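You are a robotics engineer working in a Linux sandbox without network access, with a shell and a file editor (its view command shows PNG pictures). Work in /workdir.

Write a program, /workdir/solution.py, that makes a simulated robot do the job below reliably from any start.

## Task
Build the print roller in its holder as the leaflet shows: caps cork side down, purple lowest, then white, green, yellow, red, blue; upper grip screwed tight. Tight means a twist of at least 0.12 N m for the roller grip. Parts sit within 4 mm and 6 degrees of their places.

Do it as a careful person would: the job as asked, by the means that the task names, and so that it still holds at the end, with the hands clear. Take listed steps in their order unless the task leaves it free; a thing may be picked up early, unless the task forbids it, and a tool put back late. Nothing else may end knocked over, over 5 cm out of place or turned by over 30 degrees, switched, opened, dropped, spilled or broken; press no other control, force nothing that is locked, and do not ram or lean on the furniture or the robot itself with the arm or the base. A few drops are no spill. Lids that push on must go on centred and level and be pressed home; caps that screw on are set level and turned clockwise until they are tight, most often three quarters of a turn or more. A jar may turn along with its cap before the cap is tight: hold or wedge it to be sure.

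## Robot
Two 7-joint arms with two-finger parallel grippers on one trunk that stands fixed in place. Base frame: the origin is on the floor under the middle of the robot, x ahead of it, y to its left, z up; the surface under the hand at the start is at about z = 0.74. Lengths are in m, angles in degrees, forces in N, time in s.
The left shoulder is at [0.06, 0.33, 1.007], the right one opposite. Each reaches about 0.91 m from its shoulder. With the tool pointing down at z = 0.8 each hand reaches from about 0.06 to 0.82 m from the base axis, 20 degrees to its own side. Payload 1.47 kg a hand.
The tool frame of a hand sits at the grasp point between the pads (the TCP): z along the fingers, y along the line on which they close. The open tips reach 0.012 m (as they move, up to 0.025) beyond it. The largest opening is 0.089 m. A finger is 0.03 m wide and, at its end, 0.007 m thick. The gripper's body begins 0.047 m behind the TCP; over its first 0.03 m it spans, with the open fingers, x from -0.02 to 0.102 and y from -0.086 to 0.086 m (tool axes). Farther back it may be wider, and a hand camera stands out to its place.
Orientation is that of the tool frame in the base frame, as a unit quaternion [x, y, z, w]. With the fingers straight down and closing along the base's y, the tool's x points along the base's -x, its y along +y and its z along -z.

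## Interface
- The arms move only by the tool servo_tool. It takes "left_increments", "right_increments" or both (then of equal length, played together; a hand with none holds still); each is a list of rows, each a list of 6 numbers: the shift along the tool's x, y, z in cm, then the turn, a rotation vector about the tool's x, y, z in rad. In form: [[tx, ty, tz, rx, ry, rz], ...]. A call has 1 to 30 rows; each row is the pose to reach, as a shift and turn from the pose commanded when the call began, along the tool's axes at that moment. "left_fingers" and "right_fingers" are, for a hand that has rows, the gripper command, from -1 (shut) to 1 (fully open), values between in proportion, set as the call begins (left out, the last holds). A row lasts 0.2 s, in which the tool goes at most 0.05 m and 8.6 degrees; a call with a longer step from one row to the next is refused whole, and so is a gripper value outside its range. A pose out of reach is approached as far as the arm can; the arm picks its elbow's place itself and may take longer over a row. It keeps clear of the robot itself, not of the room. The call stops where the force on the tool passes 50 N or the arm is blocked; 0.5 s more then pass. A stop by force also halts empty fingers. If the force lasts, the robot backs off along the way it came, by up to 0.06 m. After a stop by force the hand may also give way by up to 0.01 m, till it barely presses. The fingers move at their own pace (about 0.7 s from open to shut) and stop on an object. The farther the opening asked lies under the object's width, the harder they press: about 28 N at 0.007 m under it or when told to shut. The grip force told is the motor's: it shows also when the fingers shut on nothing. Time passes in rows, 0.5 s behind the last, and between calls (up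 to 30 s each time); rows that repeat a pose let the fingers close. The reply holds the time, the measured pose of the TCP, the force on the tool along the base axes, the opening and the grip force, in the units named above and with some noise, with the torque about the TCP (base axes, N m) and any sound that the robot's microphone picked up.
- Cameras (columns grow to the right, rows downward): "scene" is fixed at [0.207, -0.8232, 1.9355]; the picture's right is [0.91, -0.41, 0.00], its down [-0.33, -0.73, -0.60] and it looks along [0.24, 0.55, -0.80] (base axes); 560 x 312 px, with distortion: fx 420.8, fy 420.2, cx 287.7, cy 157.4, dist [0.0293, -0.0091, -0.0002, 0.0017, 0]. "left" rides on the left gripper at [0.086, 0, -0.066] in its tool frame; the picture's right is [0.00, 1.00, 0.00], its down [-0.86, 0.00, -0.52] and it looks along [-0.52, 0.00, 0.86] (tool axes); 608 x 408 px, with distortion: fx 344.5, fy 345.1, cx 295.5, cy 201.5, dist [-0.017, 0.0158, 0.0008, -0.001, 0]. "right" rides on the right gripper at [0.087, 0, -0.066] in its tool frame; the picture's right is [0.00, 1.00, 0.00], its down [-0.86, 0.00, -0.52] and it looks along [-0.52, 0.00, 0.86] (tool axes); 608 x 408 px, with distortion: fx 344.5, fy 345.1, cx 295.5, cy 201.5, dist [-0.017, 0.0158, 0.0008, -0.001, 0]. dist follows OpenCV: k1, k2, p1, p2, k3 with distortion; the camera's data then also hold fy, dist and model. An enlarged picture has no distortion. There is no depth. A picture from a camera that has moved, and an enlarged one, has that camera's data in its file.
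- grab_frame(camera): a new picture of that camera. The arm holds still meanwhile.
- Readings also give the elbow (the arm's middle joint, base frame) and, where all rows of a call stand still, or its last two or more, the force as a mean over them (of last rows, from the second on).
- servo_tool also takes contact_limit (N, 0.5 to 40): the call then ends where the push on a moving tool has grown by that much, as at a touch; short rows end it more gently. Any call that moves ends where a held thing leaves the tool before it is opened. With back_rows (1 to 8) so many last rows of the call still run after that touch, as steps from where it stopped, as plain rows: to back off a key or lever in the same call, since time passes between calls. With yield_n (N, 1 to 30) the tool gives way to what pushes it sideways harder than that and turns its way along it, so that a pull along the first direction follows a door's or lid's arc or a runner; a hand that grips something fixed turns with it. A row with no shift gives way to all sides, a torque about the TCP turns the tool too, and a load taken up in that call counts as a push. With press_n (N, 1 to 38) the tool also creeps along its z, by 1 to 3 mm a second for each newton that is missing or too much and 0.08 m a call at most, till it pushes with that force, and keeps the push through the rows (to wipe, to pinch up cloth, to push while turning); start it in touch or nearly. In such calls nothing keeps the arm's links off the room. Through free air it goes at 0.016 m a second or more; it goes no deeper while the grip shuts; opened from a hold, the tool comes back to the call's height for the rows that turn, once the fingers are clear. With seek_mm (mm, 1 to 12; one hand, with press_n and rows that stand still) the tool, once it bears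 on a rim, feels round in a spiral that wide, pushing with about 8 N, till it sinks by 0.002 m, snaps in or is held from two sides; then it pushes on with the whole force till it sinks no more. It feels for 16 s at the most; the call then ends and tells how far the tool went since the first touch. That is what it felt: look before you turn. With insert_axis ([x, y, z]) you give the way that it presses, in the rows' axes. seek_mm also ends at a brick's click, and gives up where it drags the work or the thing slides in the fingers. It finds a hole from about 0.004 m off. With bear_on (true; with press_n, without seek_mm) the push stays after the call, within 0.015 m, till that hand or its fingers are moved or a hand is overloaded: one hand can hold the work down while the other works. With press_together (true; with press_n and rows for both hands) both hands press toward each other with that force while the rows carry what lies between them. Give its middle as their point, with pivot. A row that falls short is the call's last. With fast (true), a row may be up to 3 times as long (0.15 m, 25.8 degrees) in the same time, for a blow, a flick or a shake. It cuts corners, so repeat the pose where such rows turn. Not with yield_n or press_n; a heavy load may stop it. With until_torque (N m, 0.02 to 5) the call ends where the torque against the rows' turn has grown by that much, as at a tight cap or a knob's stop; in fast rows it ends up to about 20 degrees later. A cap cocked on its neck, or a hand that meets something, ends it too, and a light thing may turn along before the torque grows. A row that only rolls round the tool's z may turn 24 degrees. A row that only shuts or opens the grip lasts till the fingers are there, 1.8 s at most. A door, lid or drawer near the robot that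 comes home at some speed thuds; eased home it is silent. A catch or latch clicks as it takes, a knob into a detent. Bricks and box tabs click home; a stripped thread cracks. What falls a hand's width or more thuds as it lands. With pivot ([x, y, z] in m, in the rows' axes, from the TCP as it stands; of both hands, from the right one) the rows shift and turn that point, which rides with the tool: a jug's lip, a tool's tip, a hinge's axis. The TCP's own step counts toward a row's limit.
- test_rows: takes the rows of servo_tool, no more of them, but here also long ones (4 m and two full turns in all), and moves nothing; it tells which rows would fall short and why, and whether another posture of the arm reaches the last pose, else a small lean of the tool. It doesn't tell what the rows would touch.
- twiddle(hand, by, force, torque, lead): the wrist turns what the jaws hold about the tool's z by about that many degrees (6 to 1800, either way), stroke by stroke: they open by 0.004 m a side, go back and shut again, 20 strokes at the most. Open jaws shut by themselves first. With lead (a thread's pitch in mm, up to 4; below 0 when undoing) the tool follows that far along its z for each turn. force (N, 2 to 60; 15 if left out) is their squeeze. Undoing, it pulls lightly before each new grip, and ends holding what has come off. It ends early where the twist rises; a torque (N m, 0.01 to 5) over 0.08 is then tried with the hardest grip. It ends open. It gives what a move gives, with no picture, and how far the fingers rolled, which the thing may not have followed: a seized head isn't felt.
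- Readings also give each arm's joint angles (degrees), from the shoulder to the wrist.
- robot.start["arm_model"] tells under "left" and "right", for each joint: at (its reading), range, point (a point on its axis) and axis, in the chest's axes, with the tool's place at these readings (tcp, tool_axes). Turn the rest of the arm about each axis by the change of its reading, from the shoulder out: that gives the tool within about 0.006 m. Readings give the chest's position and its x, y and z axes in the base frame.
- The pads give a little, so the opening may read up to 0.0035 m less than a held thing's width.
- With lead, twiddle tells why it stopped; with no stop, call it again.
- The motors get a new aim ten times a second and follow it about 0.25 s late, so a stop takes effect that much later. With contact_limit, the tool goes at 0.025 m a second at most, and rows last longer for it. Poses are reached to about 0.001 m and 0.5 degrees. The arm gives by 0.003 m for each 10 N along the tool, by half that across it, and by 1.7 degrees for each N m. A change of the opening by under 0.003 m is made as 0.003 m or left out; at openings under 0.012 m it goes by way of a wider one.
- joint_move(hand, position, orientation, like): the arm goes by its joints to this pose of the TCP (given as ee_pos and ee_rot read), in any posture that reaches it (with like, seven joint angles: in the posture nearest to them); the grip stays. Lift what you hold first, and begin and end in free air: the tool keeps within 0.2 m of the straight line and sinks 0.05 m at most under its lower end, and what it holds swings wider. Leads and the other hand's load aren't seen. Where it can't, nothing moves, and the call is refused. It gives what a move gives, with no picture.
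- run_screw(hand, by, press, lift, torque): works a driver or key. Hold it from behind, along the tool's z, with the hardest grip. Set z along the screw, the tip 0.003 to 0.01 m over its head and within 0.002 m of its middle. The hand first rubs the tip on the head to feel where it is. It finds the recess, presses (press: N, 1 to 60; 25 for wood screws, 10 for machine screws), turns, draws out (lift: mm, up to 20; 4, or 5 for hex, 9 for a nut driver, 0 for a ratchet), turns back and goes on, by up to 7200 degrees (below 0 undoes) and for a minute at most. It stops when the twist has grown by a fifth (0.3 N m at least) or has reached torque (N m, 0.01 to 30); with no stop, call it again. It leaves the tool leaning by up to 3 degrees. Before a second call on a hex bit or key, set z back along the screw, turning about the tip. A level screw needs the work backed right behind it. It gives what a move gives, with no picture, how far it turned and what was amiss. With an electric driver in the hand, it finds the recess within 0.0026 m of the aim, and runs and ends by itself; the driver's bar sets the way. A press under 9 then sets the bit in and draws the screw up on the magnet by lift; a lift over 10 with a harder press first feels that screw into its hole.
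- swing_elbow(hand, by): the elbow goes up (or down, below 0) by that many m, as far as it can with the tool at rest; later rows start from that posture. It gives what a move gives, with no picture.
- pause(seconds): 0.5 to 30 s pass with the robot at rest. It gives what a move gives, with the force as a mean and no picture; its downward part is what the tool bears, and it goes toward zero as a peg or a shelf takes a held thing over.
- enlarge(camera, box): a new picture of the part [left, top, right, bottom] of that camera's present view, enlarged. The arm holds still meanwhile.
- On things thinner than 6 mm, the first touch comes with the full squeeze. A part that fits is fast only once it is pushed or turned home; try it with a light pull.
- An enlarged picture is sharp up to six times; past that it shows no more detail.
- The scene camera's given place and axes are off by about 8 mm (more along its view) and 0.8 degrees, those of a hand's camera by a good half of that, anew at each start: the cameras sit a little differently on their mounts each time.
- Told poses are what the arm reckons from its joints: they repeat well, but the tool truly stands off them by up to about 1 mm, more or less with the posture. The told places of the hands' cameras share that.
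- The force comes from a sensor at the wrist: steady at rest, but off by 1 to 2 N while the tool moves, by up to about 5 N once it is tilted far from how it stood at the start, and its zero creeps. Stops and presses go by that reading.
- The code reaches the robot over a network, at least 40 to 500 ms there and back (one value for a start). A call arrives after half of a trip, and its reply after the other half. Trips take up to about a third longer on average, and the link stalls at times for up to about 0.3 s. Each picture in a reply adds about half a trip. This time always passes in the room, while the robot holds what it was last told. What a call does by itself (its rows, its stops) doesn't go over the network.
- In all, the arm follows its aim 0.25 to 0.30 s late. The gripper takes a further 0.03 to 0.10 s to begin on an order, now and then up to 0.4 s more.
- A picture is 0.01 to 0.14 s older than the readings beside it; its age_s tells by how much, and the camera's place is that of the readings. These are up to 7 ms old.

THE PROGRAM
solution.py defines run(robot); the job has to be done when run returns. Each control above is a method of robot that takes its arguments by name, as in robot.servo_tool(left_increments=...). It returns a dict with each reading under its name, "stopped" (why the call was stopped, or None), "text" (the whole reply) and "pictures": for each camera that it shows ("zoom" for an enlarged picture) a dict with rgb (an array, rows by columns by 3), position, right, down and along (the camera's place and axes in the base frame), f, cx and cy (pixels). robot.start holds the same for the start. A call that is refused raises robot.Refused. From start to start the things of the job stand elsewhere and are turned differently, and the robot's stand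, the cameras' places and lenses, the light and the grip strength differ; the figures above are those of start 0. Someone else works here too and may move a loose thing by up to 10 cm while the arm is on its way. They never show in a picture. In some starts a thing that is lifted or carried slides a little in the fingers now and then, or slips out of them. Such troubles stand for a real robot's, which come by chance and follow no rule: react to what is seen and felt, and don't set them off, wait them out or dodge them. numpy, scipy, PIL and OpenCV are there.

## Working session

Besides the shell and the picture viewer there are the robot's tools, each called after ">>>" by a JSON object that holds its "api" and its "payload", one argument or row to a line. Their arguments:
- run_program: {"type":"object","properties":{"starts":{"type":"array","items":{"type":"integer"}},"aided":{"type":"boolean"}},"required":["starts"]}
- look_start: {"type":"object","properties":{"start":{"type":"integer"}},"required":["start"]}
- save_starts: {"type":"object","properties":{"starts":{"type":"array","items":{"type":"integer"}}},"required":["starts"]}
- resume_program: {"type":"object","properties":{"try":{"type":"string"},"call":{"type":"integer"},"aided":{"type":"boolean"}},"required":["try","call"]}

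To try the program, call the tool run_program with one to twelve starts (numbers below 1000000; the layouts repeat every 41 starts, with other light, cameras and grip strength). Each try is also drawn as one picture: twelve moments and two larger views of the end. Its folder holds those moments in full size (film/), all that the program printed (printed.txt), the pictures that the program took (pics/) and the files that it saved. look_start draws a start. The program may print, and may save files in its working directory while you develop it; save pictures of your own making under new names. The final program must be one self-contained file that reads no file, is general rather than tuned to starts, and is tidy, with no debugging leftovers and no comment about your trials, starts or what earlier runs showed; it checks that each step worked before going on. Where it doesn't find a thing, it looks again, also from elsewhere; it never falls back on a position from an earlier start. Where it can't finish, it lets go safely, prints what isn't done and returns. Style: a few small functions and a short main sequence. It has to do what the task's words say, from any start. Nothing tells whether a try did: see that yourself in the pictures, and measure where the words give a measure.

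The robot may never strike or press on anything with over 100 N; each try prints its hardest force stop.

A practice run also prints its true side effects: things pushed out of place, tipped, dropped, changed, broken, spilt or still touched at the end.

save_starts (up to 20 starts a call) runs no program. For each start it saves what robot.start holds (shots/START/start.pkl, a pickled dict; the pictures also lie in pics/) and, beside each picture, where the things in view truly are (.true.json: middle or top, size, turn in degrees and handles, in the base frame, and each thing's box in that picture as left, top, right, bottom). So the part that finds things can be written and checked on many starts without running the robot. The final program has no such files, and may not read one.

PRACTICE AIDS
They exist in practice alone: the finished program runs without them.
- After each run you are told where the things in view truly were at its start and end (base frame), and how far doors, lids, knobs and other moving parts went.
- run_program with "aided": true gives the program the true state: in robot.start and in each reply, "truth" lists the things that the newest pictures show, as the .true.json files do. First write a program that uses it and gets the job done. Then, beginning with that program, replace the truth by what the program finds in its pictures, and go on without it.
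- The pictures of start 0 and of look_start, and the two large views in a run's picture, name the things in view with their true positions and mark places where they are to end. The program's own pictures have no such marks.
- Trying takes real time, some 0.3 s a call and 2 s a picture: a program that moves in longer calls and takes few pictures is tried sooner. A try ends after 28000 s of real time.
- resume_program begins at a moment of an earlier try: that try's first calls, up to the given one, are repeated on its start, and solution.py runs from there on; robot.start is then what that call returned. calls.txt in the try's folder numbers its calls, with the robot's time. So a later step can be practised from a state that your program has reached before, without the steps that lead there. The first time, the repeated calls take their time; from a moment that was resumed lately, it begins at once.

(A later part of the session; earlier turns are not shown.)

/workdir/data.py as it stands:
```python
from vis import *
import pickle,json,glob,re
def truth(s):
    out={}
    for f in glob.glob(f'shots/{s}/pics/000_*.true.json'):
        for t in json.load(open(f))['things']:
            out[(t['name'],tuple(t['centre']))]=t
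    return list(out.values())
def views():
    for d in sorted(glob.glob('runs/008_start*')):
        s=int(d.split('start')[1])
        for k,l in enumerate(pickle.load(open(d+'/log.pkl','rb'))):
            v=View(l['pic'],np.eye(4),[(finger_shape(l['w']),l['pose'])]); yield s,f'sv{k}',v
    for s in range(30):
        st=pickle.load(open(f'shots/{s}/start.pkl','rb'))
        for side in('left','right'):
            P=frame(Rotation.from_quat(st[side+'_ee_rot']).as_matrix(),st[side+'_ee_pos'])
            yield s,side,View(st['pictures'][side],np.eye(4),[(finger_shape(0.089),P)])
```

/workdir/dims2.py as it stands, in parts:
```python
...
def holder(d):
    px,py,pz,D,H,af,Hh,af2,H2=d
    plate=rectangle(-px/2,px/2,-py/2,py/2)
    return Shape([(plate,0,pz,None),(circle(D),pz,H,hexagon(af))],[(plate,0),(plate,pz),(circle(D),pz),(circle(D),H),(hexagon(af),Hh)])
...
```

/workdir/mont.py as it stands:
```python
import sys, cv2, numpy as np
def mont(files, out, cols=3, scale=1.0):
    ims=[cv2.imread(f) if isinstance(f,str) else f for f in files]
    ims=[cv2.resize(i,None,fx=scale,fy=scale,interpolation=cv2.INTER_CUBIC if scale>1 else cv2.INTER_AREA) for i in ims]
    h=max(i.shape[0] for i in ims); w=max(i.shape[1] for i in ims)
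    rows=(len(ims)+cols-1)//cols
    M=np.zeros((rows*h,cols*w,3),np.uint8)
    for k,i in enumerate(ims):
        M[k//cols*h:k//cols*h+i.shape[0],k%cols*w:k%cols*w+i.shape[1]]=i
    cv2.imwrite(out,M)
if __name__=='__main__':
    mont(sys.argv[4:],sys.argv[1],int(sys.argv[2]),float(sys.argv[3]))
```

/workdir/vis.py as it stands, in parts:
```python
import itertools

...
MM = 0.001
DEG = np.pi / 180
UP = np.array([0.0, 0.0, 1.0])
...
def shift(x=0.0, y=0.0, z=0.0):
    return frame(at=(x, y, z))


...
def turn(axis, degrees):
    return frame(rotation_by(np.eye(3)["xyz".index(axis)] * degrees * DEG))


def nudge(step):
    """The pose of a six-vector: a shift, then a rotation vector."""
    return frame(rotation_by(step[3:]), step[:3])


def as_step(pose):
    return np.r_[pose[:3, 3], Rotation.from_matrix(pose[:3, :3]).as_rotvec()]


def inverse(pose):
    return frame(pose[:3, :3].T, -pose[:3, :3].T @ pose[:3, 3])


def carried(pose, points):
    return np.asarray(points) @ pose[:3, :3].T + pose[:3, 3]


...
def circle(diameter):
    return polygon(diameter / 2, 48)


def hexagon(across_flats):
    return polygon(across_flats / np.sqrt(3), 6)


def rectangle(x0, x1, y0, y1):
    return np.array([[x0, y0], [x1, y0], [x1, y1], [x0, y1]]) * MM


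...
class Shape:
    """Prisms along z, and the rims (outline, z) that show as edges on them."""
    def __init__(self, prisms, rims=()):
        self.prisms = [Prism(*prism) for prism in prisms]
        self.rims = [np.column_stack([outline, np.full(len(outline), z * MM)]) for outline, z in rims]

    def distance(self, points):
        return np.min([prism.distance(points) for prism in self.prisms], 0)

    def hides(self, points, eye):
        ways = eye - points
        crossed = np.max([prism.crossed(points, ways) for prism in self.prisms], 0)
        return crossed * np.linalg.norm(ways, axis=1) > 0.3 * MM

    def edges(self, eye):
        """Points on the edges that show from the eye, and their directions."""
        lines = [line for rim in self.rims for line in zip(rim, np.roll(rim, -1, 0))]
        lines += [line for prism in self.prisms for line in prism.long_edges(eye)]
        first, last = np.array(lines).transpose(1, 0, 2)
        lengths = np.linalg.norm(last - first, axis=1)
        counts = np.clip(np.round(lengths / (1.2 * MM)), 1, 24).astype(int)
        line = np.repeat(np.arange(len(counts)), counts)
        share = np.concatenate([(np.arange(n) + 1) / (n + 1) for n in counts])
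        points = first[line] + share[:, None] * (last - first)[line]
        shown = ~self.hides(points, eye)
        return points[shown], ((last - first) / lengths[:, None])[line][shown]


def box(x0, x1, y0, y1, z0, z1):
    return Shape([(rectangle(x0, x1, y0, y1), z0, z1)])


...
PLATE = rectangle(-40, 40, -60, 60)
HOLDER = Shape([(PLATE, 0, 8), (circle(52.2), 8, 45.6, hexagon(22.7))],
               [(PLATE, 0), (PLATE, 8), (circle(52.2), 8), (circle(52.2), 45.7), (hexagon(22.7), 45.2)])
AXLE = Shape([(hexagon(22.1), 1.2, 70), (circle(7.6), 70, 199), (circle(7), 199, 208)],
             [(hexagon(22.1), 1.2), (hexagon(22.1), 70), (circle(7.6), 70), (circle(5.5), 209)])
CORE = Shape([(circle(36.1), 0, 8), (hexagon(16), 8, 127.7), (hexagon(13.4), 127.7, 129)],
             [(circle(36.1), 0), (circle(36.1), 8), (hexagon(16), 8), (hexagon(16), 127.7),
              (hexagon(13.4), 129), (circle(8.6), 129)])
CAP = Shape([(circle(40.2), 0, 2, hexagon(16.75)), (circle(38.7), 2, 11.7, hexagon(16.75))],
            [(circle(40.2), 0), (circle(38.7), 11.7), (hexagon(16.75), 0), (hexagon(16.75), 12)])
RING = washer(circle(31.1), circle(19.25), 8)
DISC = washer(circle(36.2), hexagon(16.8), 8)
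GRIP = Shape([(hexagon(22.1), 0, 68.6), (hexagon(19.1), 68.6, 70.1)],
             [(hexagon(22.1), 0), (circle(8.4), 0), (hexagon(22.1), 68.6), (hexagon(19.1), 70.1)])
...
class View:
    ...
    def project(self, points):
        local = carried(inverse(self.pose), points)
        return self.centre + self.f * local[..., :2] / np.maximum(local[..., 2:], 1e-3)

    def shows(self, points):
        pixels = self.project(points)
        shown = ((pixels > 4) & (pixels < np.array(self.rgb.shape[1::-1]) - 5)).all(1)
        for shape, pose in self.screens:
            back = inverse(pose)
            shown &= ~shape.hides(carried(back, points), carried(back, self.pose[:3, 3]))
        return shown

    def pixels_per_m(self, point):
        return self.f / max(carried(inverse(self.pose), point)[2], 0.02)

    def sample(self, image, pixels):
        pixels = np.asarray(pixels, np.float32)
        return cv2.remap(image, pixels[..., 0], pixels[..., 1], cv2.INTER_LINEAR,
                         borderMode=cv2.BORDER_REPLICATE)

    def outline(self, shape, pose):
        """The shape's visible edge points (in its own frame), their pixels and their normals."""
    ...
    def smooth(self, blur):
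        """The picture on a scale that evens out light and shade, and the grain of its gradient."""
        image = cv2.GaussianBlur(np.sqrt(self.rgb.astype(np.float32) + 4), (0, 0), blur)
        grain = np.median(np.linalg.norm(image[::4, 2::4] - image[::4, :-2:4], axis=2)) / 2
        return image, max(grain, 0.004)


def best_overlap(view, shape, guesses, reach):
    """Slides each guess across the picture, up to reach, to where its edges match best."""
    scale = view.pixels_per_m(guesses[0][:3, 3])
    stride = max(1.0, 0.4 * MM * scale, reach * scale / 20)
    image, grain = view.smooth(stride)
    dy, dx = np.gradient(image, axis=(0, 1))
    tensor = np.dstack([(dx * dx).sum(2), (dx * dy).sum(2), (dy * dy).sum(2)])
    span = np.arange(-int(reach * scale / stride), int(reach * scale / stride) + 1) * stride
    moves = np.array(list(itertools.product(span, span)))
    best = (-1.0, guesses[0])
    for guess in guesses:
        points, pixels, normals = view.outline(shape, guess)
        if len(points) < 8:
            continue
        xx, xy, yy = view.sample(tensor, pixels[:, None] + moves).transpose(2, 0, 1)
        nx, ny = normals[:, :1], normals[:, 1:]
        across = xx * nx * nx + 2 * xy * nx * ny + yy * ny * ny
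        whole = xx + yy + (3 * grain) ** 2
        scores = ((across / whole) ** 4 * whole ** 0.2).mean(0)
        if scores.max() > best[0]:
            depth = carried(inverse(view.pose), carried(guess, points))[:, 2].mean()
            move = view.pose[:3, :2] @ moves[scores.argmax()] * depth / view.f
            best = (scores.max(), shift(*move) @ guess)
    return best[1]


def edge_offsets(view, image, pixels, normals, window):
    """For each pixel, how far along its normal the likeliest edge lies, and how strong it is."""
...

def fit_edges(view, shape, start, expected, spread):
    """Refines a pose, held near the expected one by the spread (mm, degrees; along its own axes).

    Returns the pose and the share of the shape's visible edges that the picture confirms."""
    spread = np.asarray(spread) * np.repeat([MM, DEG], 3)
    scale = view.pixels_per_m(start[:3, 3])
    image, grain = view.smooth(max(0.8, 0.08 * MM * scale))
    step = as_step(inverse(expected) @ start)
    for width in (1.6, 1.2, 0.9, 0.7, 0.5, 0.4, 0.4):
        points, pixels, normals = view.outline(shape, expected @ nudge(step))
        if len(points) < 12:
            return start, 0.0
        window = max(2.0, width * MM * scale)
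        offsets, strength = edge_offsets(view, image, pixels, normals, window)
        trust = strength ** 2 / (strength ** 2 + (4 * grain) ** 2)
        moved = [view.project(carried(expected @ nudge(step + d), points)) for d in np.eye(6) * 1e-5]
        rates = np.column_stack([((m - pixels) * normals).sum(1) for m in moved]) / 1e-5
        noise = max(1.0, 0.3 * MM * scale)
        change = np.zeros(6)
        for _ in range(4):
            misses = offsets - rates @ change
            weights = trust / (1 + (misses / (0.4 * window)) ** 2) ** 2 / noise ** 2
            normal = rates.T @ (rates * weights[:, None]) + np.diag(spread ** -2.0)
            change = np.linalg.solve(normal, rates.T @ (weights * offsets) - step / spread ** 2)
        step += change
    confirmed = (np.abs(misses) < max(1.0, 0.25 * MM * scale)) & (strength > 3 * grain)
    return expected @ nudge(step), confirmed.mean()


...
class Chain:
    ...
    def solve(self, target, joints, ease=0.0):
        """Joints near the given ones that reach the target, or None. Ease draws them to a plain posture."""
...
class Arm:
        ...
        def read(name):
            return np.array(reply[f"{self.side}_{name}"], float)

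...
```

```bash
cd /workdir; python3 - <<'E'
import re
s=open('src/b_shape.py').read()
s=s.replace('''AXLE = Shape([(hexagon(22.1), 1.2, 70), (circle(7.6), 70, 199), (circle(7), 199, 208)],
             [(hexagon(22.1), 1.2), (hexagon(22.1), 70), (circle(7.6), 70), (circle(5.5), 209)])
''','''HANDLE, ROD = (hexagon(22.1), 1.2, 70), (circle(7.6), 70, 199)
AXLE = Shape([HANDLE, ROD, (circle(7), 199, 208)],
             [(hexagon(22.1), 1.2), (hexagon(22.1), 70), (circle(7.6), 70), (circle(5.5), 209)])
''')
open('src/b_shape.py','w').write(s)
E
git init -q . 2>/dev/null; git mv -k src/d_arm.py src/e_arm.py 2>/dev/null || mv src/d_arm.py src/e_arm.py; ls src
cat > src/d_find.py <<'E'


# ---------------------------------------------------------------- finding things on the table

TABLE = 0.74
CELL = 2 * MM
ANY = (-99, 999)
TINTS = {  # ranges of hue, saturation, and brightness against the table around
    "purple": ((245, 290), (0.3, 1), ANY), "white": (ANY, (0, 0.22), (1.2, 99)),
    "green": ((110, 165), (0.3, 1), ANY), "yellow": ((39, 70), (0.2, 1), ANY),
    "red": ((-20, 13), (0.35, 1), ANY), "blue": ((195, 240), (0.3, 1), ANY),
    "wood": ((17, 63), (0.17, 0.66), ANY), "dark": (ANY, (0, 0.35), (0, 0.78))}


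class Rest:
    """A way for a thing to lie on the table: its pose at the origin, and its tinted patches from above."""

    def __init__(self, pose, patches, yaws=(0,)):
        self.pose, self.patches, self.yaws = pose, patches, yaws

    def stencil(self, shape):
        """Weights that are positive on the shape and negative on a band round it."""
        span = np.arange(-60, 61) * CELL
        back = inverse(self.pose)
        points = carried(back, [(x, y, -MM) for x in span for y in span])
        inside = shape.hides(points, carried(back, 9 * UP)).reshape(len(span), -1).astype(np.float32)
        band = cv2.dilate(inside, np.ones((9, 9))) - cv2.dilate(inside, np.ones((3, 3)))
        edge = 60 - int(np.hypot(*(np.argwhere(band) - 60).T).max().clip(max=60))
        return (inside / inside.sum() - band / band.sum())[edge:121 - edge, edge:121 - edge]


class Kind:
    def __init__(self, name, shape, rests, width=0):
        self.name, self.shape, self.rests, self.width = name, shape, rests, width * MM


def upright(shape, tint, yaws=(0,)):
    return Rest(np.eye(4), [(tint, shape)], yaws)


def lying(patches, height, middle, dip, step):
    """The axis along x and a flat up, with the point at middle on the axis at this height (mm)."""
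    pose = shift(z=height * MM) @ turn("y", 90 + dip) @ turn("z", 30) @ shift(z=-middle * MM)
    return Rest(pose, patches, range(0, 360, step))


def cap_kind(tint):
    return Kind(f"{tint} cap", CAP, [upright(CAP, tint)], 41)


AXLE_PATCHES = [("wood", Shape([HANDLE])), ("white", Shape([ROD]))]
BLOCK, BOTTLE_CAP = box(-80, 80, -25, 25, 0, 6), Shape([(circle(31), 0, 13)], [(circle(30), 12)])
KINDS = {kind.name: kind for kind in [
    Kind("holder", HOLDER, [upright(Shape([(PLATE, 0, 8, circle(52))]), "blue", range(-90, 90, 10))]),
    Kind("axle", AXLE, [lying(AXLE_PATCHES, 23, 104.5, 0, 3)], 7.6),
    Kind("core", CORE, [upright(CORE, "dark")], 16),
    *map(cap_kind, ["purple", "white", "green", "yellow", "red", "blue"]),
    Kind("cork ring", RING, [upright(RING, "wood")], 31),
    Kind("end disc", DISC, [upright(DISC, "dark")], 36),
    Kind("upper grip", GRIP, [lying([("wood", GRIP)], 11, 35, 0, 10)], 22),
    Kind("bottle cap", BOTTLE_CAP, [upright(BOTTLE_CAP, tint) for tint in ("white", "yellow", "purple")])]}


class Plan:
    """The table from above, as a wide view shows it; rows run along x and columns along y."""

    def __init__(self, view):
        self.view = view
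        grid = np.mgrid[0.22:1.05:CELL, -0.75:0.75:CELL].transpose(1, 2, 0)
        points = np.dstack([grid, np.full(grid.shape[:2], TABLE + 10 * MM)])
        coarse = view.shows(points[::4, ::4].reshape(-1, 3)).reshape(points[::4, ::4, 0].shape)
        rows, columns = np.nonzero(coarse)
        crop = np.s_[4 * rows.min():4 * rows.max(), 4 * columns.min():4 * columns.max()]
        self.points, self.shown = points[crop], coarse.repeat(4, 0).repeat(4, 1)[crop]
        rgb = view.sample(cv2.GaussianBlur(view.rgb, (0, 0), 0.6), view.project(self.points))
        table = np.median(rgb[self.shown], 0)
        self.grey = np.where(self.shown, rgb.mean(2), table.mean())
        hue, saturation, _ = cv2.split(cv2.cvtColor((rgb / table).astype(np.float32), cv2.COLOR_RGB2HSV))
        around = cv2.medianBlur(self.grey.astype(np.uint8), 41)
        self.colours = (hue + 30) % 360 - 30, saturation, self.grey / (around + 1.0)

    def tinted(self, tint):
        within = [(low <= value) & (value <= high) for value, (low, high) in zip(self.colours, TINTS[tint])]
        return (np.all(within, 0) & self.shown).astype(np.float32)

    def matches(self, rest, least=0.36):
        """The scores and poses of the places where the patches match."""
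        layers = [(self.tinted(tint), rest.stencil(shape)) for tint, shape in rest.patches]
        scores = np.mean([[cv2.filter2D(layer, -1, turned(stencil, yaw), borderType=cv2.BORDER_CONSTANT)
                           for yaw in rest.yaws] for layer, stencil in layers], 0)
        best = scores.max(0)
        for row, column in np.argwhere((best == cv2.dilate(best, np.ones((15, 15)))) & (best > least)):
            yaw = rest.yaws[scores[:, row, column].argmax()]
            yield best[row, column], shift(*self.points[row, column, :2], TABLE) @ turn("z", yaw)


def turned(image, degrees):
    middle = (len(image) - 1) / 2
    return cv2.warpAffine(image, cv2.getRotationMatrix2D((middle, middle), degrees, 1), image.shape)


def fit_resting(view, shape, pose, reach, yaws=(0,)):
    """Fits a thing that rests near this pose; returns its pose and the confirmed share of its edges."""
    spot = shift(*carried(pose, shape.middle))
    guesses = [spot @ turn("z", yaw) @ inverse(spot) @ pose for yaw in yaws]
    start = best_overlap(view, shape, guesses, reach)
    return fit_edges(view, shape, start, start, shift(*carried(start, shape.middle)), [5, 5, 0.3, 0.2, 0.2, 5])
E
python3 - <<'E'
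s=open('/workdir/src/c_view.py').read()
old=s[s.index('def fit_edges'):]
new='''def fit_edges(view, shape, start, expected, pivot, spread):
    """Refines a pose, held near the expected one by the spread (mm, degrees) along the pivot's axes.

    Returns the pose and the share of the shape's visible edges that the picture confirms."""
    def pose_at(step):
        return pivot @ nudge(step) @ inverse(pivot) @ expected

    spread = np.asarray(spread) * np.repeat([MM, DEG], 3)
    scale = view.pixels_per_m(carried(start, shape.middle))
    image, grain = view.smooth(max(0.8, 0.08 * MM * scale))
    step = as_step(inverse(pivot) @ start @ inverse(expected) @ pivot)
    for width in (1.6, 1.2, 0.9, 0.7, 0.5, 0.4, 0.4):
        points, pixels, normals = view.outline(shape, pose_at(step))
        if len(points) < 12:
            return start, 0.0
        window = max(2.0, width * MM * scale)
        offsets, strength = edge_offsets(view, image, pixels, normals, window)
        trust = strength ** 2 / (strength ** 2 + (4 * grain) ** 2)
        moved = [view.project(carried(pose_at(step + d), points)) for d in np.eye(6) * 1e-5]
        rates = np.column_stack([((m - pixels) * normals).sum(1) for m in moved]) / 1e-5
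        noise = max(1.0, 0.3 * MM * scale)
        change = np.zeros(6)
        for _ in range(4):
            misses = offsets - rates @ change
            weights = trust / (1 + (misses / (0.4 * window)) ** 2) ** 2 / noise ** 2
            normal = rates.T @ (rates * weights[:, None]) + np.diag(spread ** -2.0)
            change = np.linalg.solve(normal, rates.T @ (weights * offsets) - step / spread ** 2)
        step += change
    confirmed = (np.abs(misses) < max(1.0, 0.25 * MM * scale)) & (strength > 3 * grain)
    return pose_at(step), confirmed.mean()
'''
s=s.replace(old,new).replace("scale = view.pixels_per_m(guesses[0][:3, 3])","scale = view.pixels_per_m(carried(guesses[0], shape.middle))")
open('/workdir/src/c_view.py','w').write(s)
s=open('/workdir/src/b_shape.py').read()
s=s.replace('''for outline, z in rims]
''','''for outline, z in rims]
        self.length = max(prism.high for prism in self.prisms)
        self.middle = self.length / 2 * UP
''')
open('/workdir/src/b_shape.py','w').write(s)
E
cat src/*.py > vis.py
cat > tf.py <<'E'
from data import *
import collections,time
NM={'roller axle':'axle','roller core':'core','roller grip':'upper grip','violet print cap':'purple cap'}
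def nm(n): return NM.get(n, 'bottle cap' if 'bottle' in n else n.replace(' print',''))
R=collections.defaultdict(list)
t0=time.time()
for s,tag,v in views():
    if not tag.startswith('sv'): break
    pl=Plan(v); T=truth(s)
    for k in KINDS.values():
        for rest in k.rests:
            for sc,P in pl.matches(rest):
                yaws=(0,) if len(rest.yaws)>1 else range(0,60,10)
                P2,share=fit_resting(v,k.shape,P@rest.pose,0.012,yaws)
                c=carried(P2,k.shape.middle)
                d=min([np.linalg.norm(c[:2]-t['centre'][:2]) for t in T if nm(t['name'])==k.name]+[9])
                R[k.name].append((s,int(tag[2]),sc,share,d,*c[:2]))
print(time.time()-t0)
np.set_printoptions(precision=2,suppress=True,linewidth=160)
for n,a in R.items():
    a=np.array(a); g=a[:,4]<0.025
    q=lambda x:np.percentile(x,[0,10,50,100]) if len(x) else ''
    print(n,g.sum(),q(a[g,2]),q(a[g,3]),q(a[g,4]*1000),'| false',(~g).sum())
    f=a[~g]; f=f[np.argsort(-f[:,2]*f[:,3])][:4]
    if n not in('bottle cap',): print('     ',*f[:,[0,1,2,3,5,6]])
E
python3 tf.py
```

```text
a_geom.py
b_shape.py
c_view.py
e_arm.py
246.49066925048828
holder 0    | false 40
      [1.   2.   0.87 1.   0.59 0.06] [6.   2.   0.86 1.   0.59 0.06] [ 3.    5.    0.84  1.    0.59 -0.04] [ 3.    5.    0.84  1.    0.59 -0.04]
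axle 23 [0.4  0.55 0.65 0.73] [0.56 0.6  0.75 0.95] [ 0.54  2.44  5.26 13.81] | false 238
      [5.   0.   0.47 0.83 0.68 0.18] [6.   1.   0.41 0.89 0.52 0.  ] [ 5.    4.    0.43  0.73  0.47 -0.16] [ 4.    4.    0.46  0.67  0.59 -0.21]
core 33 [0.42 0.48 0.82 0.93] [0.25 0.4  0.76 0.95] [ 1.19  1.96  3.67 24.29] | false 359
      [2.   2.   0.94 0.89 0.63 0.4 ] [4.   0.   0.89 0.85 0.7  0.32] [5.   0.   0.91 0.76 0.68 0.45] [4.   5.   0.86 0.79 0.71 0.32]
white cap 18 [0.94 0.96 0.97 0.98] [0.54 0.67 0.76 0.98] [ 2.08  2.61  5.61 10.22] | false 393
      [ 4.    3.    0.48  0.52  0.68 -0.52] [ 4.    3.    0.48  0.5   0.68 -0.52] [ 4.    3.    0.48  0.5   0.68 -0.52] [ 4.    3.    0.48  0.5   0.68 -0.52]
yellow cap 21 [0.54 0.78 0.93 1.  ] [0.62 0.68 0.78 0.93] [ 0.67  2.59  5.21 16.02] | false 18
      [ 4.    3.    0.71  0.38  0.64 -0.59] [ 3.    3.    0.72  0.37  0.59 -0.64] [ 5.    3.    0.69  0.37  0.6  -0.53] [ 2.    3.    0.69  0.35  0.64 -0.48]
red cap 24 [0.44 0.71 0.95 0.98] [0.75 0.82 0.89 0.98] [ 0.2   2.69  4.44 11.74] | false 655
      [ 4.    4.    0.56  0.38  0.74 -0.65] [ 6.    3.    0.51  0.39  0.54 -0.58] [ 5.    4.    0.54  0.37  0.5  -0.64] [ 1.    3.    0.56  0.35  0.7  -0.61]
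blue cap 28 [0.68 0.85 0.93 0.98] [0.68 0.76 0.91 0.98] [ 1.22  2.26  4.7  16.11] | false 164
      [2.   0.   0.61 0.4  0.62 0.07] [5.   2.   0.57 0.43 0.61 0.09] [1.   0.   0.56 0.41 0.6  0.1 ] [4.   2.   0.58 0.38 0.61 0.05]
cork ring 119 [0.43 0.6  0.89 1.  ] [0.55 0.79 0.9  1.  ] [ 0.94  2.72  4.62 16.36] | false 350
      [ 3.    5.    0.66  0.55  0.82 -0.42] [ 6.    5.    0.51  0.68  0.85 -0.1 ] [ 4.    2.    0.62  0.52  0.59 -0.25] [4.   1.   0.61 0.53 0.74 0.17]
end disc 19 [0.57 0.74 0.81 0.87] [0.66 0.73 0.87 0.93] [ 2.36  2.66  5.88 12.61] | false 227
      [ 4.    2.    0.81  0.77  0.59 -0.35] [ 4.    2.    0.81  0.77  0.59 -0.35] [ 3.    4.    0.79  0.77  0.64 -0.45] [5.   4.   0.77 0.77 0.75 0.06]
upper grip 25 [0.66 0.82 0.89 0.98] [0.61 0.62 0.8  0.98] [ 1.43  2.07  4.48 14.06] | false 2039
      [3.   2.   0.87 0.62 0.59 0.13] [4.   1.   0.88 0.61 0.71 0.18] [4.   1.   0.88 0.6  0.71 0.18] [4.   1.   0.88 0.6  0.71 0.18]
bottle cap 1 [0.97 0.97 0.97 0.97] [0. 0. 0. 0.] [2.24 2.24 2.24 2.24] | false 494
purple cap 24 [0.48 0.71 0.96 0.98] [0.75 0.79 0.88 1.  ] [ 1.88  2.39  3.81 14.55] | false 133
      [ 3.    4.    0.57  0.37  0.54 -0.63] [ 3.    4.    0.57  0.34  0.54 -0.63] [ 1.    3.    0.52  0.37  0.53 -0.54] [ 1.    3.    0.52  0.37  0.53 -0.54]
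green cap 23 [0.86 0.92 0.96 0.99] [0.79 0.83 0.91 0.97] [2.12 2.45 3.9  8.97] | false 0
     
```

```bash
cd /workdir; cat > src/d_find.py <<'E'


# ---------------------------------------------------------------- finding things on the table

TABLE = 0.74
CELL = 2 * MM
ANY = (-99, 999)
TINTS = {  # ranges of hue, saturation, and brightness against the table around
    "purple": ((245, 290), (0.3, 1), ANY), "white": (ANY, (0, 0.22), (1.2, 99)),
    "green": ((110, 165), (0.3, 1), ANY), "yellow": ((39, 70), (0.2, 1), ANY),
    "red": ((-20, 13), (0.35, 1), ANY), "blue": ((195, 240), (0.3, 1), ANY),
    "wood": ((17, 63), (0.17, 0.66), ANY), "dark": (ANY, (0, 0.35), (0, 0.78))}


class Stance:
    """A way for a thing to rest on the table: its pose at the origin and its tinted patches."""

    def __init__(self, pose, patches, yaws=(0,)):
        self.pose, self.patches, self.yaws = pose, patches, yaws

    @functools.cache
    def stencil(self, shape):
        """Weights, seen from above, that are positive on the shape and negative on a band round it."""
        span = np.arange(-60, 61) * CELL
        back = inverse(self.pose)
        points = carried(back, [(x, y, -MM) for x in span for y in span])
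        inside = shape.hides(points, carried(back, 9 * UP)).reshape(len(span), -1).astype(np.float32)
        band = cv2.dilate(inside, np.ones((9, 9))) - cv2.dilate(inside, np.ones((3, 3)))
        edge = 60 - int(np.hypot(*(np.argwhere(band) - 60).T).max().clip(max=60))
        return (inside / inside.sum() - band / band.sum())[edge:121 - edge, edge:121 - edge]


class Kind:
    def __init__(self, name, shape, stances, width=0):
        self.name, self.shape, self.stances, self.width = name, shape, stances, width * MM


class Thing:
    def __init__(self, kind, pose):
        self.kind, self.shape, self.pose = kind, kind.shape, pose

    @property
    def middle(self):
        return carried(self.pose, self.shape.middle)

    def distance(self, points):
        return self.shape.distance(carried(inverse(self.pose), points))


def upright(shape, tint, yaws=(0,)):
    return Stance(np.eye(4), [(tint, shape)], yaws)


def lying(patches, height, middle, dip, step):
    """The axis along x and a flat up, with the point at middle on the axis at this height (mm)."""
    pose = shift(z=height * MM) @ turn("y", 90 + dip) @ turn("z", 30) @ shift(z=-middle * MM)
    return Stance(pose, patches, range(0, 360, step))


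def cap_kind(tint):
    return Kind(f"{tint} cap", CAP, [upright(CAP, tint)], 41)


AXLE_PATCHES = [("wood", Shape([HANDLE])), ("white", Shape([ROD]))]
KINDS = {kind.name: kind for kind in [
    Kind("holder", HOLDER, [upright(Shape([(PLATE, 0, 8, circle(56))]), "blue", range(-90, 90, 10))]),
    Kind("axle rest", REST, [upright(REST, "wood", range(0, 180, 4))]),
    Kind("axle", AXLE, [lying(AXLE_PATCHES, 23, 104.5, 0, 3)], 7.6),
    Kind("core", CORE, [upright(CORE, "dark")], 16),
    *map(cap_kind, ["purple", "white", "green", "yellow", "red", "blue"]),
    Kind("cork ring", RING, [upright(RING, "wood")], 31),
    Kind("end disc", DISC, [upright(DISC, "dark")], 36),
    Kind("upper grip", GRIP, [lying([("wood", GRIP)], 11, 35, 0, 10)], 22),
    Kind("bottle cap", BOTTLE_CAP, [upright(BOTTLE_CAP, tint) for tint in ("white", "yellow", "purple")])]}


class Plan:
    """The table from above, as a wide view shows it; rows run along x and columns along y."""

    def __init__(self, view):
        self.view = view
        grid = np.mgrid[0.22:1.05:CELL, -0.75:0.75:CELL].transpose(1, 2, 0)
        points = np.dstack([grid, np.full(grid.shape[:2], TABLE + 10 * MM)])
        coarse = view.shows(points[::4, ::4].reshape(-1, 3)).reshape(points[::4, ::4, 0].shape)
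        rows, columns = np.nonzero(coarse)
        crop = np.s_[4 * rows.min():4 * rows.max(), 4 * columns.min():4 * columns.max()]
        self.points, self.shown = points[crop], coarse.repeat(4, 0).repeat(4, 1)[crop]
        rgb = view.sample(cv2.GaussianBlur(view.rgb, (0, 0), 0.6), view.project(self.points))
        table = np.median(rgb[self.shown], 0)
        self.grey = np.where(self.shown, rgb.mean(2), table.mean())
        hue, saturation, _ = cv2.split(cv2.cvtColor((rgb / table).astype(np.float32), cv2.COLOR_RGB2HSV))
        around = cv2.medianBlur(self.grey.astype(np.uint8), 41)
        colours = (hue + 30) % 360 - 30, saturation, self.grey / (around + 1.0)
        self.tinted = {tint: np.all([(low <= value) & (value <= high) for value, (low, high) in zip(colours, ranges)],
                                    0).astype(np.float32) * self.shown for tint, ranges in TINTS.items()}

    def matches(self, stance):
        """The scores and poses of the places where the stance's patches match."""
        scores = np.mean([[cv2.filter2D(self.tinted[tint], -1, turned(stance.stencil(shape), yaw),
                                        borderType=cv2.BORDER_CONSTANT) for yaw in stance.yaws]
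                          for tint, shape in stance.patches], 0)
        best = scores.max(0)
        while best.max() > 0.45:
            row, column = np.unravel_index(best.argmax(), best.shape)
            yaw = stance.yaws[scores[:, row, column].argmax()]
            yield best[row, column], shift(*self.points[row, column, :2], TABLE) @ turn("z", yaw) @ stance.pose
            best[max(0, row - 12):row + 13, max(0, column - 12):column + 13] = 0

    def cover(self, stance, pose):
        """The share of each patch that has its tint here, for the patches in sight."""
        eye, corner = self.view.pose[:3, 3], self.points[0, 0]
        for tint, shape in stance.patches:
            points = carried(pose, shape.inner_points())
            points = points[self.view.shows(points)]
            if len(points) > 0.7 * len(shape.inner_points()):
                seen = eye + (points - eye) * (corner[2] - eye[2]) / (points[:, 2:] - eye[2])
                yield self.view.sample(self.tinted[tint], (seen - corner)[None, :, 1::-1] / CELL).mean()

    def lines(self, mask, length):
        """The points of the mask that lie in straight runs of this length (x, y in cells)."""
        wide = cv2.dilate(mask.astype(np.uint8), np.ones((3, 3)))
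        return self.points[cv2.morphologyEx(wide, cv2.MORPH_OPEN, np.ones(length), borderValue=0) > 0]


def turned(image, degrees):
    middle = (len(image) - 1) / 2
    return cv2.warpAffine(image, cv2.getRotationMatrix2D((middle, middle), degrees, 1), image.shape)


def fit_resting(view, shape, pose, reach, yaws=(0,)):
    """Fits a thing that rests near this pose; returns its pose and the confirmed share of its edges."""
    spot = shift(*carried(pose, shape.middle))
    start = best_overlap(view, shape, [spot @ turn("z", yaw) @ inverse(spot) @ pose for yaw in yaws], reach)
    return fit_edges(view, shape, start, start, shift(*carried(start, shape.middle)), [5, 5, 0.3, 0.2, 0.2, 5])


def spot(plans, kind, count, known):
    """Up to count things of this kind, the surest first, apart from the known things."""
    sightings = []
    for plan, stance in itertools.product(plans, kind.stances):
        for score, pose in itertools.islice(plan.matches(stance), count + 3):
            yaws = range(0, 60, 10) if len(stance.yaws) == 1 else (-3, 0, 3)
            pose, share = fit_resting(plan.view, kind.shape, pose, 8 * MM, yaws)
            covers = [cover for other in plans for cover in other.cover(stance, pose)]
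            sightings.append((score * share * np.sum(covers) / (len(covers) + 0.1), Thing(kind, pose)))
    found = []
    for worth, thing in sorted(sightings, key=lambda sighting: -sighting[0]):
        others = found + [other for other in known if {kind.name, other.kind.name} != {"axle", "axle rest"}]
        if worth > 0.2 and all(other.distance(thing.middle[None]) > 8 * MM for other in others):
            thing.worth = worth
            found.append(thing)
    return found[:count]


def room_bounds(plans, holder):
    """Where the leaflets' foot runs (x), where they end on the left (y), and the wall beside the table (y)."""
    foot = np.vstack([plan.lines(np.roll(plan.grey, -2, 0) > 1.35 * np.roll(plan.grey, 2, 0), (1, 50)) for plan in plans])
    foot = foot[foot[:, 0] > holder[0] + 0.08]
    front = foot[:, 0].min(initial=1.2)
    trim = np.vstack([plan.lines(plan.tinted["wood"], (100, 1)) for plan in plans])
    return front, foot[foot[:, 0] < front + 15 * MM, 1].max(initial=0), trim[trim[:, 1] > 0.4, 1].min(initial=0.7)
E
python3 - <<'E'
s=open('/workdir/src/b_shape.py').read()
s=s.replace('''    def edges(self, eye):''','''    @functools.cache
    def inner_points(self):
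        points = np.mgrid[-81:82:3, -60:61:3, 3:self.length / MM:4].reshape(3, -1).T * MM
        clear = [prism.hole.distance(points) > 2 * MM for prism in self.prisms if prism.hole]
        points = points[np.all([self.distance(points) < -2 * MM] + clear, 0)]
        return points[::len(points) // 200 + 1]

    def edges(self, eye):''')
s+='''REST = Shape([(rectangle(-80, 80, -25, 25), 0, 19)], [(rectangle(-80, 80, -25, 25), 5)])
BOTTLE_CAP = Shape([(circle(31), 0, 13)], [(circle(30), 12)])
'''
open('/workdir/src/b_shape.py','w').write(s)
s=open('/workdir/src/a_geom.py').read()
s=s.replace("import itertools","import functools\nimport itertools")
open('/workdir/src/a_geom.py','w').write(s)
E
cat src/*.py > vis.py
cat > tf.py <<'E'
from data import *
import collections,time
NM={'roller axle':'axle','roller core':'core','roller grip':'upper grip','violet print cap':'purple cap'}
def nm(n): return NM.get(n, 'bottle cap' if 'bottle' in n else n.replace(' print',''))
V=collections.defaultdict(list)
for s,tag,v in views():
    if not tag.startswith('sv'): break
    V[s].append(v)
for s in V:
    t0=time.time()
    plans=[Plan(v) for v in V[s]]; T=truth(s); known=[]
    out=''
    for k in KINDS.values():
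        n={'cork ring':5,'bottle cap':8}.get(k.name,1)
        f=spot(plans,k,n+1,known); known+=f[:n]
        out+=f' {k.name[:6]}:'
        for i,t in enumerate(f):
            d=min([np.linalg.norm(t.middle[:2]-x['centre'][:2]) for x in T if nm(x['name'])==k.name]+[0.099])
            out+=(f'{t.worth:.2f}/{d*1000:.0f} ' if i<n else f'[{t.worth:.2f}]') if k.name!='bottle cap' else '.'
    h=known[0].middle
    print(s,out,np.round(h[:2],3),np.round(np.array(room_bounds(plans,h))-h[[0,1,1]],3),round(time.time()-t0))
E
python3 tf.py
```

```text
1  holder:0.63/99  axle r:0.62/6  axle:0.58/5  core:0.61/5  purple:0.78/2  white :0.65/6  green :0.70/5  yellow:0.75/6  red ca:0.78/4  blue c:0.75/4  cork r:0.81/5 0.77/4 0.60/5 0.60/4 0.54/7 [0.26] end di:0.71/3 [0.21] upper :0.69/3 [0.21] bottle: [0.586 0.058] [0.202 0.216 0.564] 16
2  holder:0.63/99  axle r:0.45/99  axle:0.47/3  core:0.73/2 [0.38] purple:0.89/3  white :0.72/6  green :0.88/4  yellow:0.71/6  red ca:0.85/4  blue c:0.84/4  cork r:0.94/4 0.91/4 0.88/5 0.83/5 0.81/5 [0.23] end di:0.73/5 [0.22] upper :0.77/4 [0.44] bottle: [0.644 0.104] [0.198 0.232 0.596] 15
3  holder:0.53/99  axle r:0.60/13  axle:0.40/13 [0.32] core:0.62/3  purple:0.74/3  white :0.59/10  green :0.85/3  yellow:0.54/3  red ca:0.69/12  blue c:0.68/10  cork r:0.85/3 0.75/11 0.68/3 0.61/11 0.55/3 [0.27] end di:0.59/10  upper :0.87/2  bottle: [ 0.588 -0.042] [0.2   0.194 0.556] 16
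4  holder:0.58/99  axle r:0.61/3  axle:0.54/3  core:0.70/3 [0.44] purple:0.72/5  white :0.68/5  green :0.86/4  yellow:0.86/3  red ca:0.78/1  blue c:0.85/5  cork r:0.91/3 0.90/5 0.88/5 0.74/5 0.71/7 [0.25] end di:0.68/4  upper :0.77/5 [0.33] bottle: [0.643 0.002] [0.177 0.196 0.554] 16
5  holder:0.56/99  axle r:0.65/8  axle:0.44/6  core:0.62/6 [0.30] purple:0.73/3  white :0.61/6  green :0.72/8  yellow:0.67/7  red ca:0.81/6  blue c:0.64/7  cork r:0.86/6 0.74/2 0.71/5 0.67/2 0.65/7 [0.22] end di:0.69/7  upper :0.69/2  bottle: [0.586 0.05 ] [0.176 0.022 0.562] 15
6  holder:0.69/99  axle r:0.60/1  axle:0.63/2  core:0.62/2 [0.32] purple:0.75/4  white :0.89/2  green :0.86/5  yellow:0.75/1  red ca:0.86/3  blue c:0.85/5  cork r:0.95/6 0.85/3 0.79/3 0.78/4 0.72/3 [0.27] end di:0.72/5  upper :0.82/5 [0.21] bottle: [0.591 0.056] [0.203 0.22  0.568] 16
```

```bash
cd /workdir; python3 - <<'E'
import pickle
from mont import mont
ims=[]
for s in (4,5):
    L=pickle.load(open(f'runs/008_start{s}/log.pkl','rb'))
    ims+=[L[k]['pic']['rgb'][:,:,::-1].copy() for k in (1,2,4)]
mont(ims,'v/a.png',3,0.8)
E
```

```text
(no output)
```

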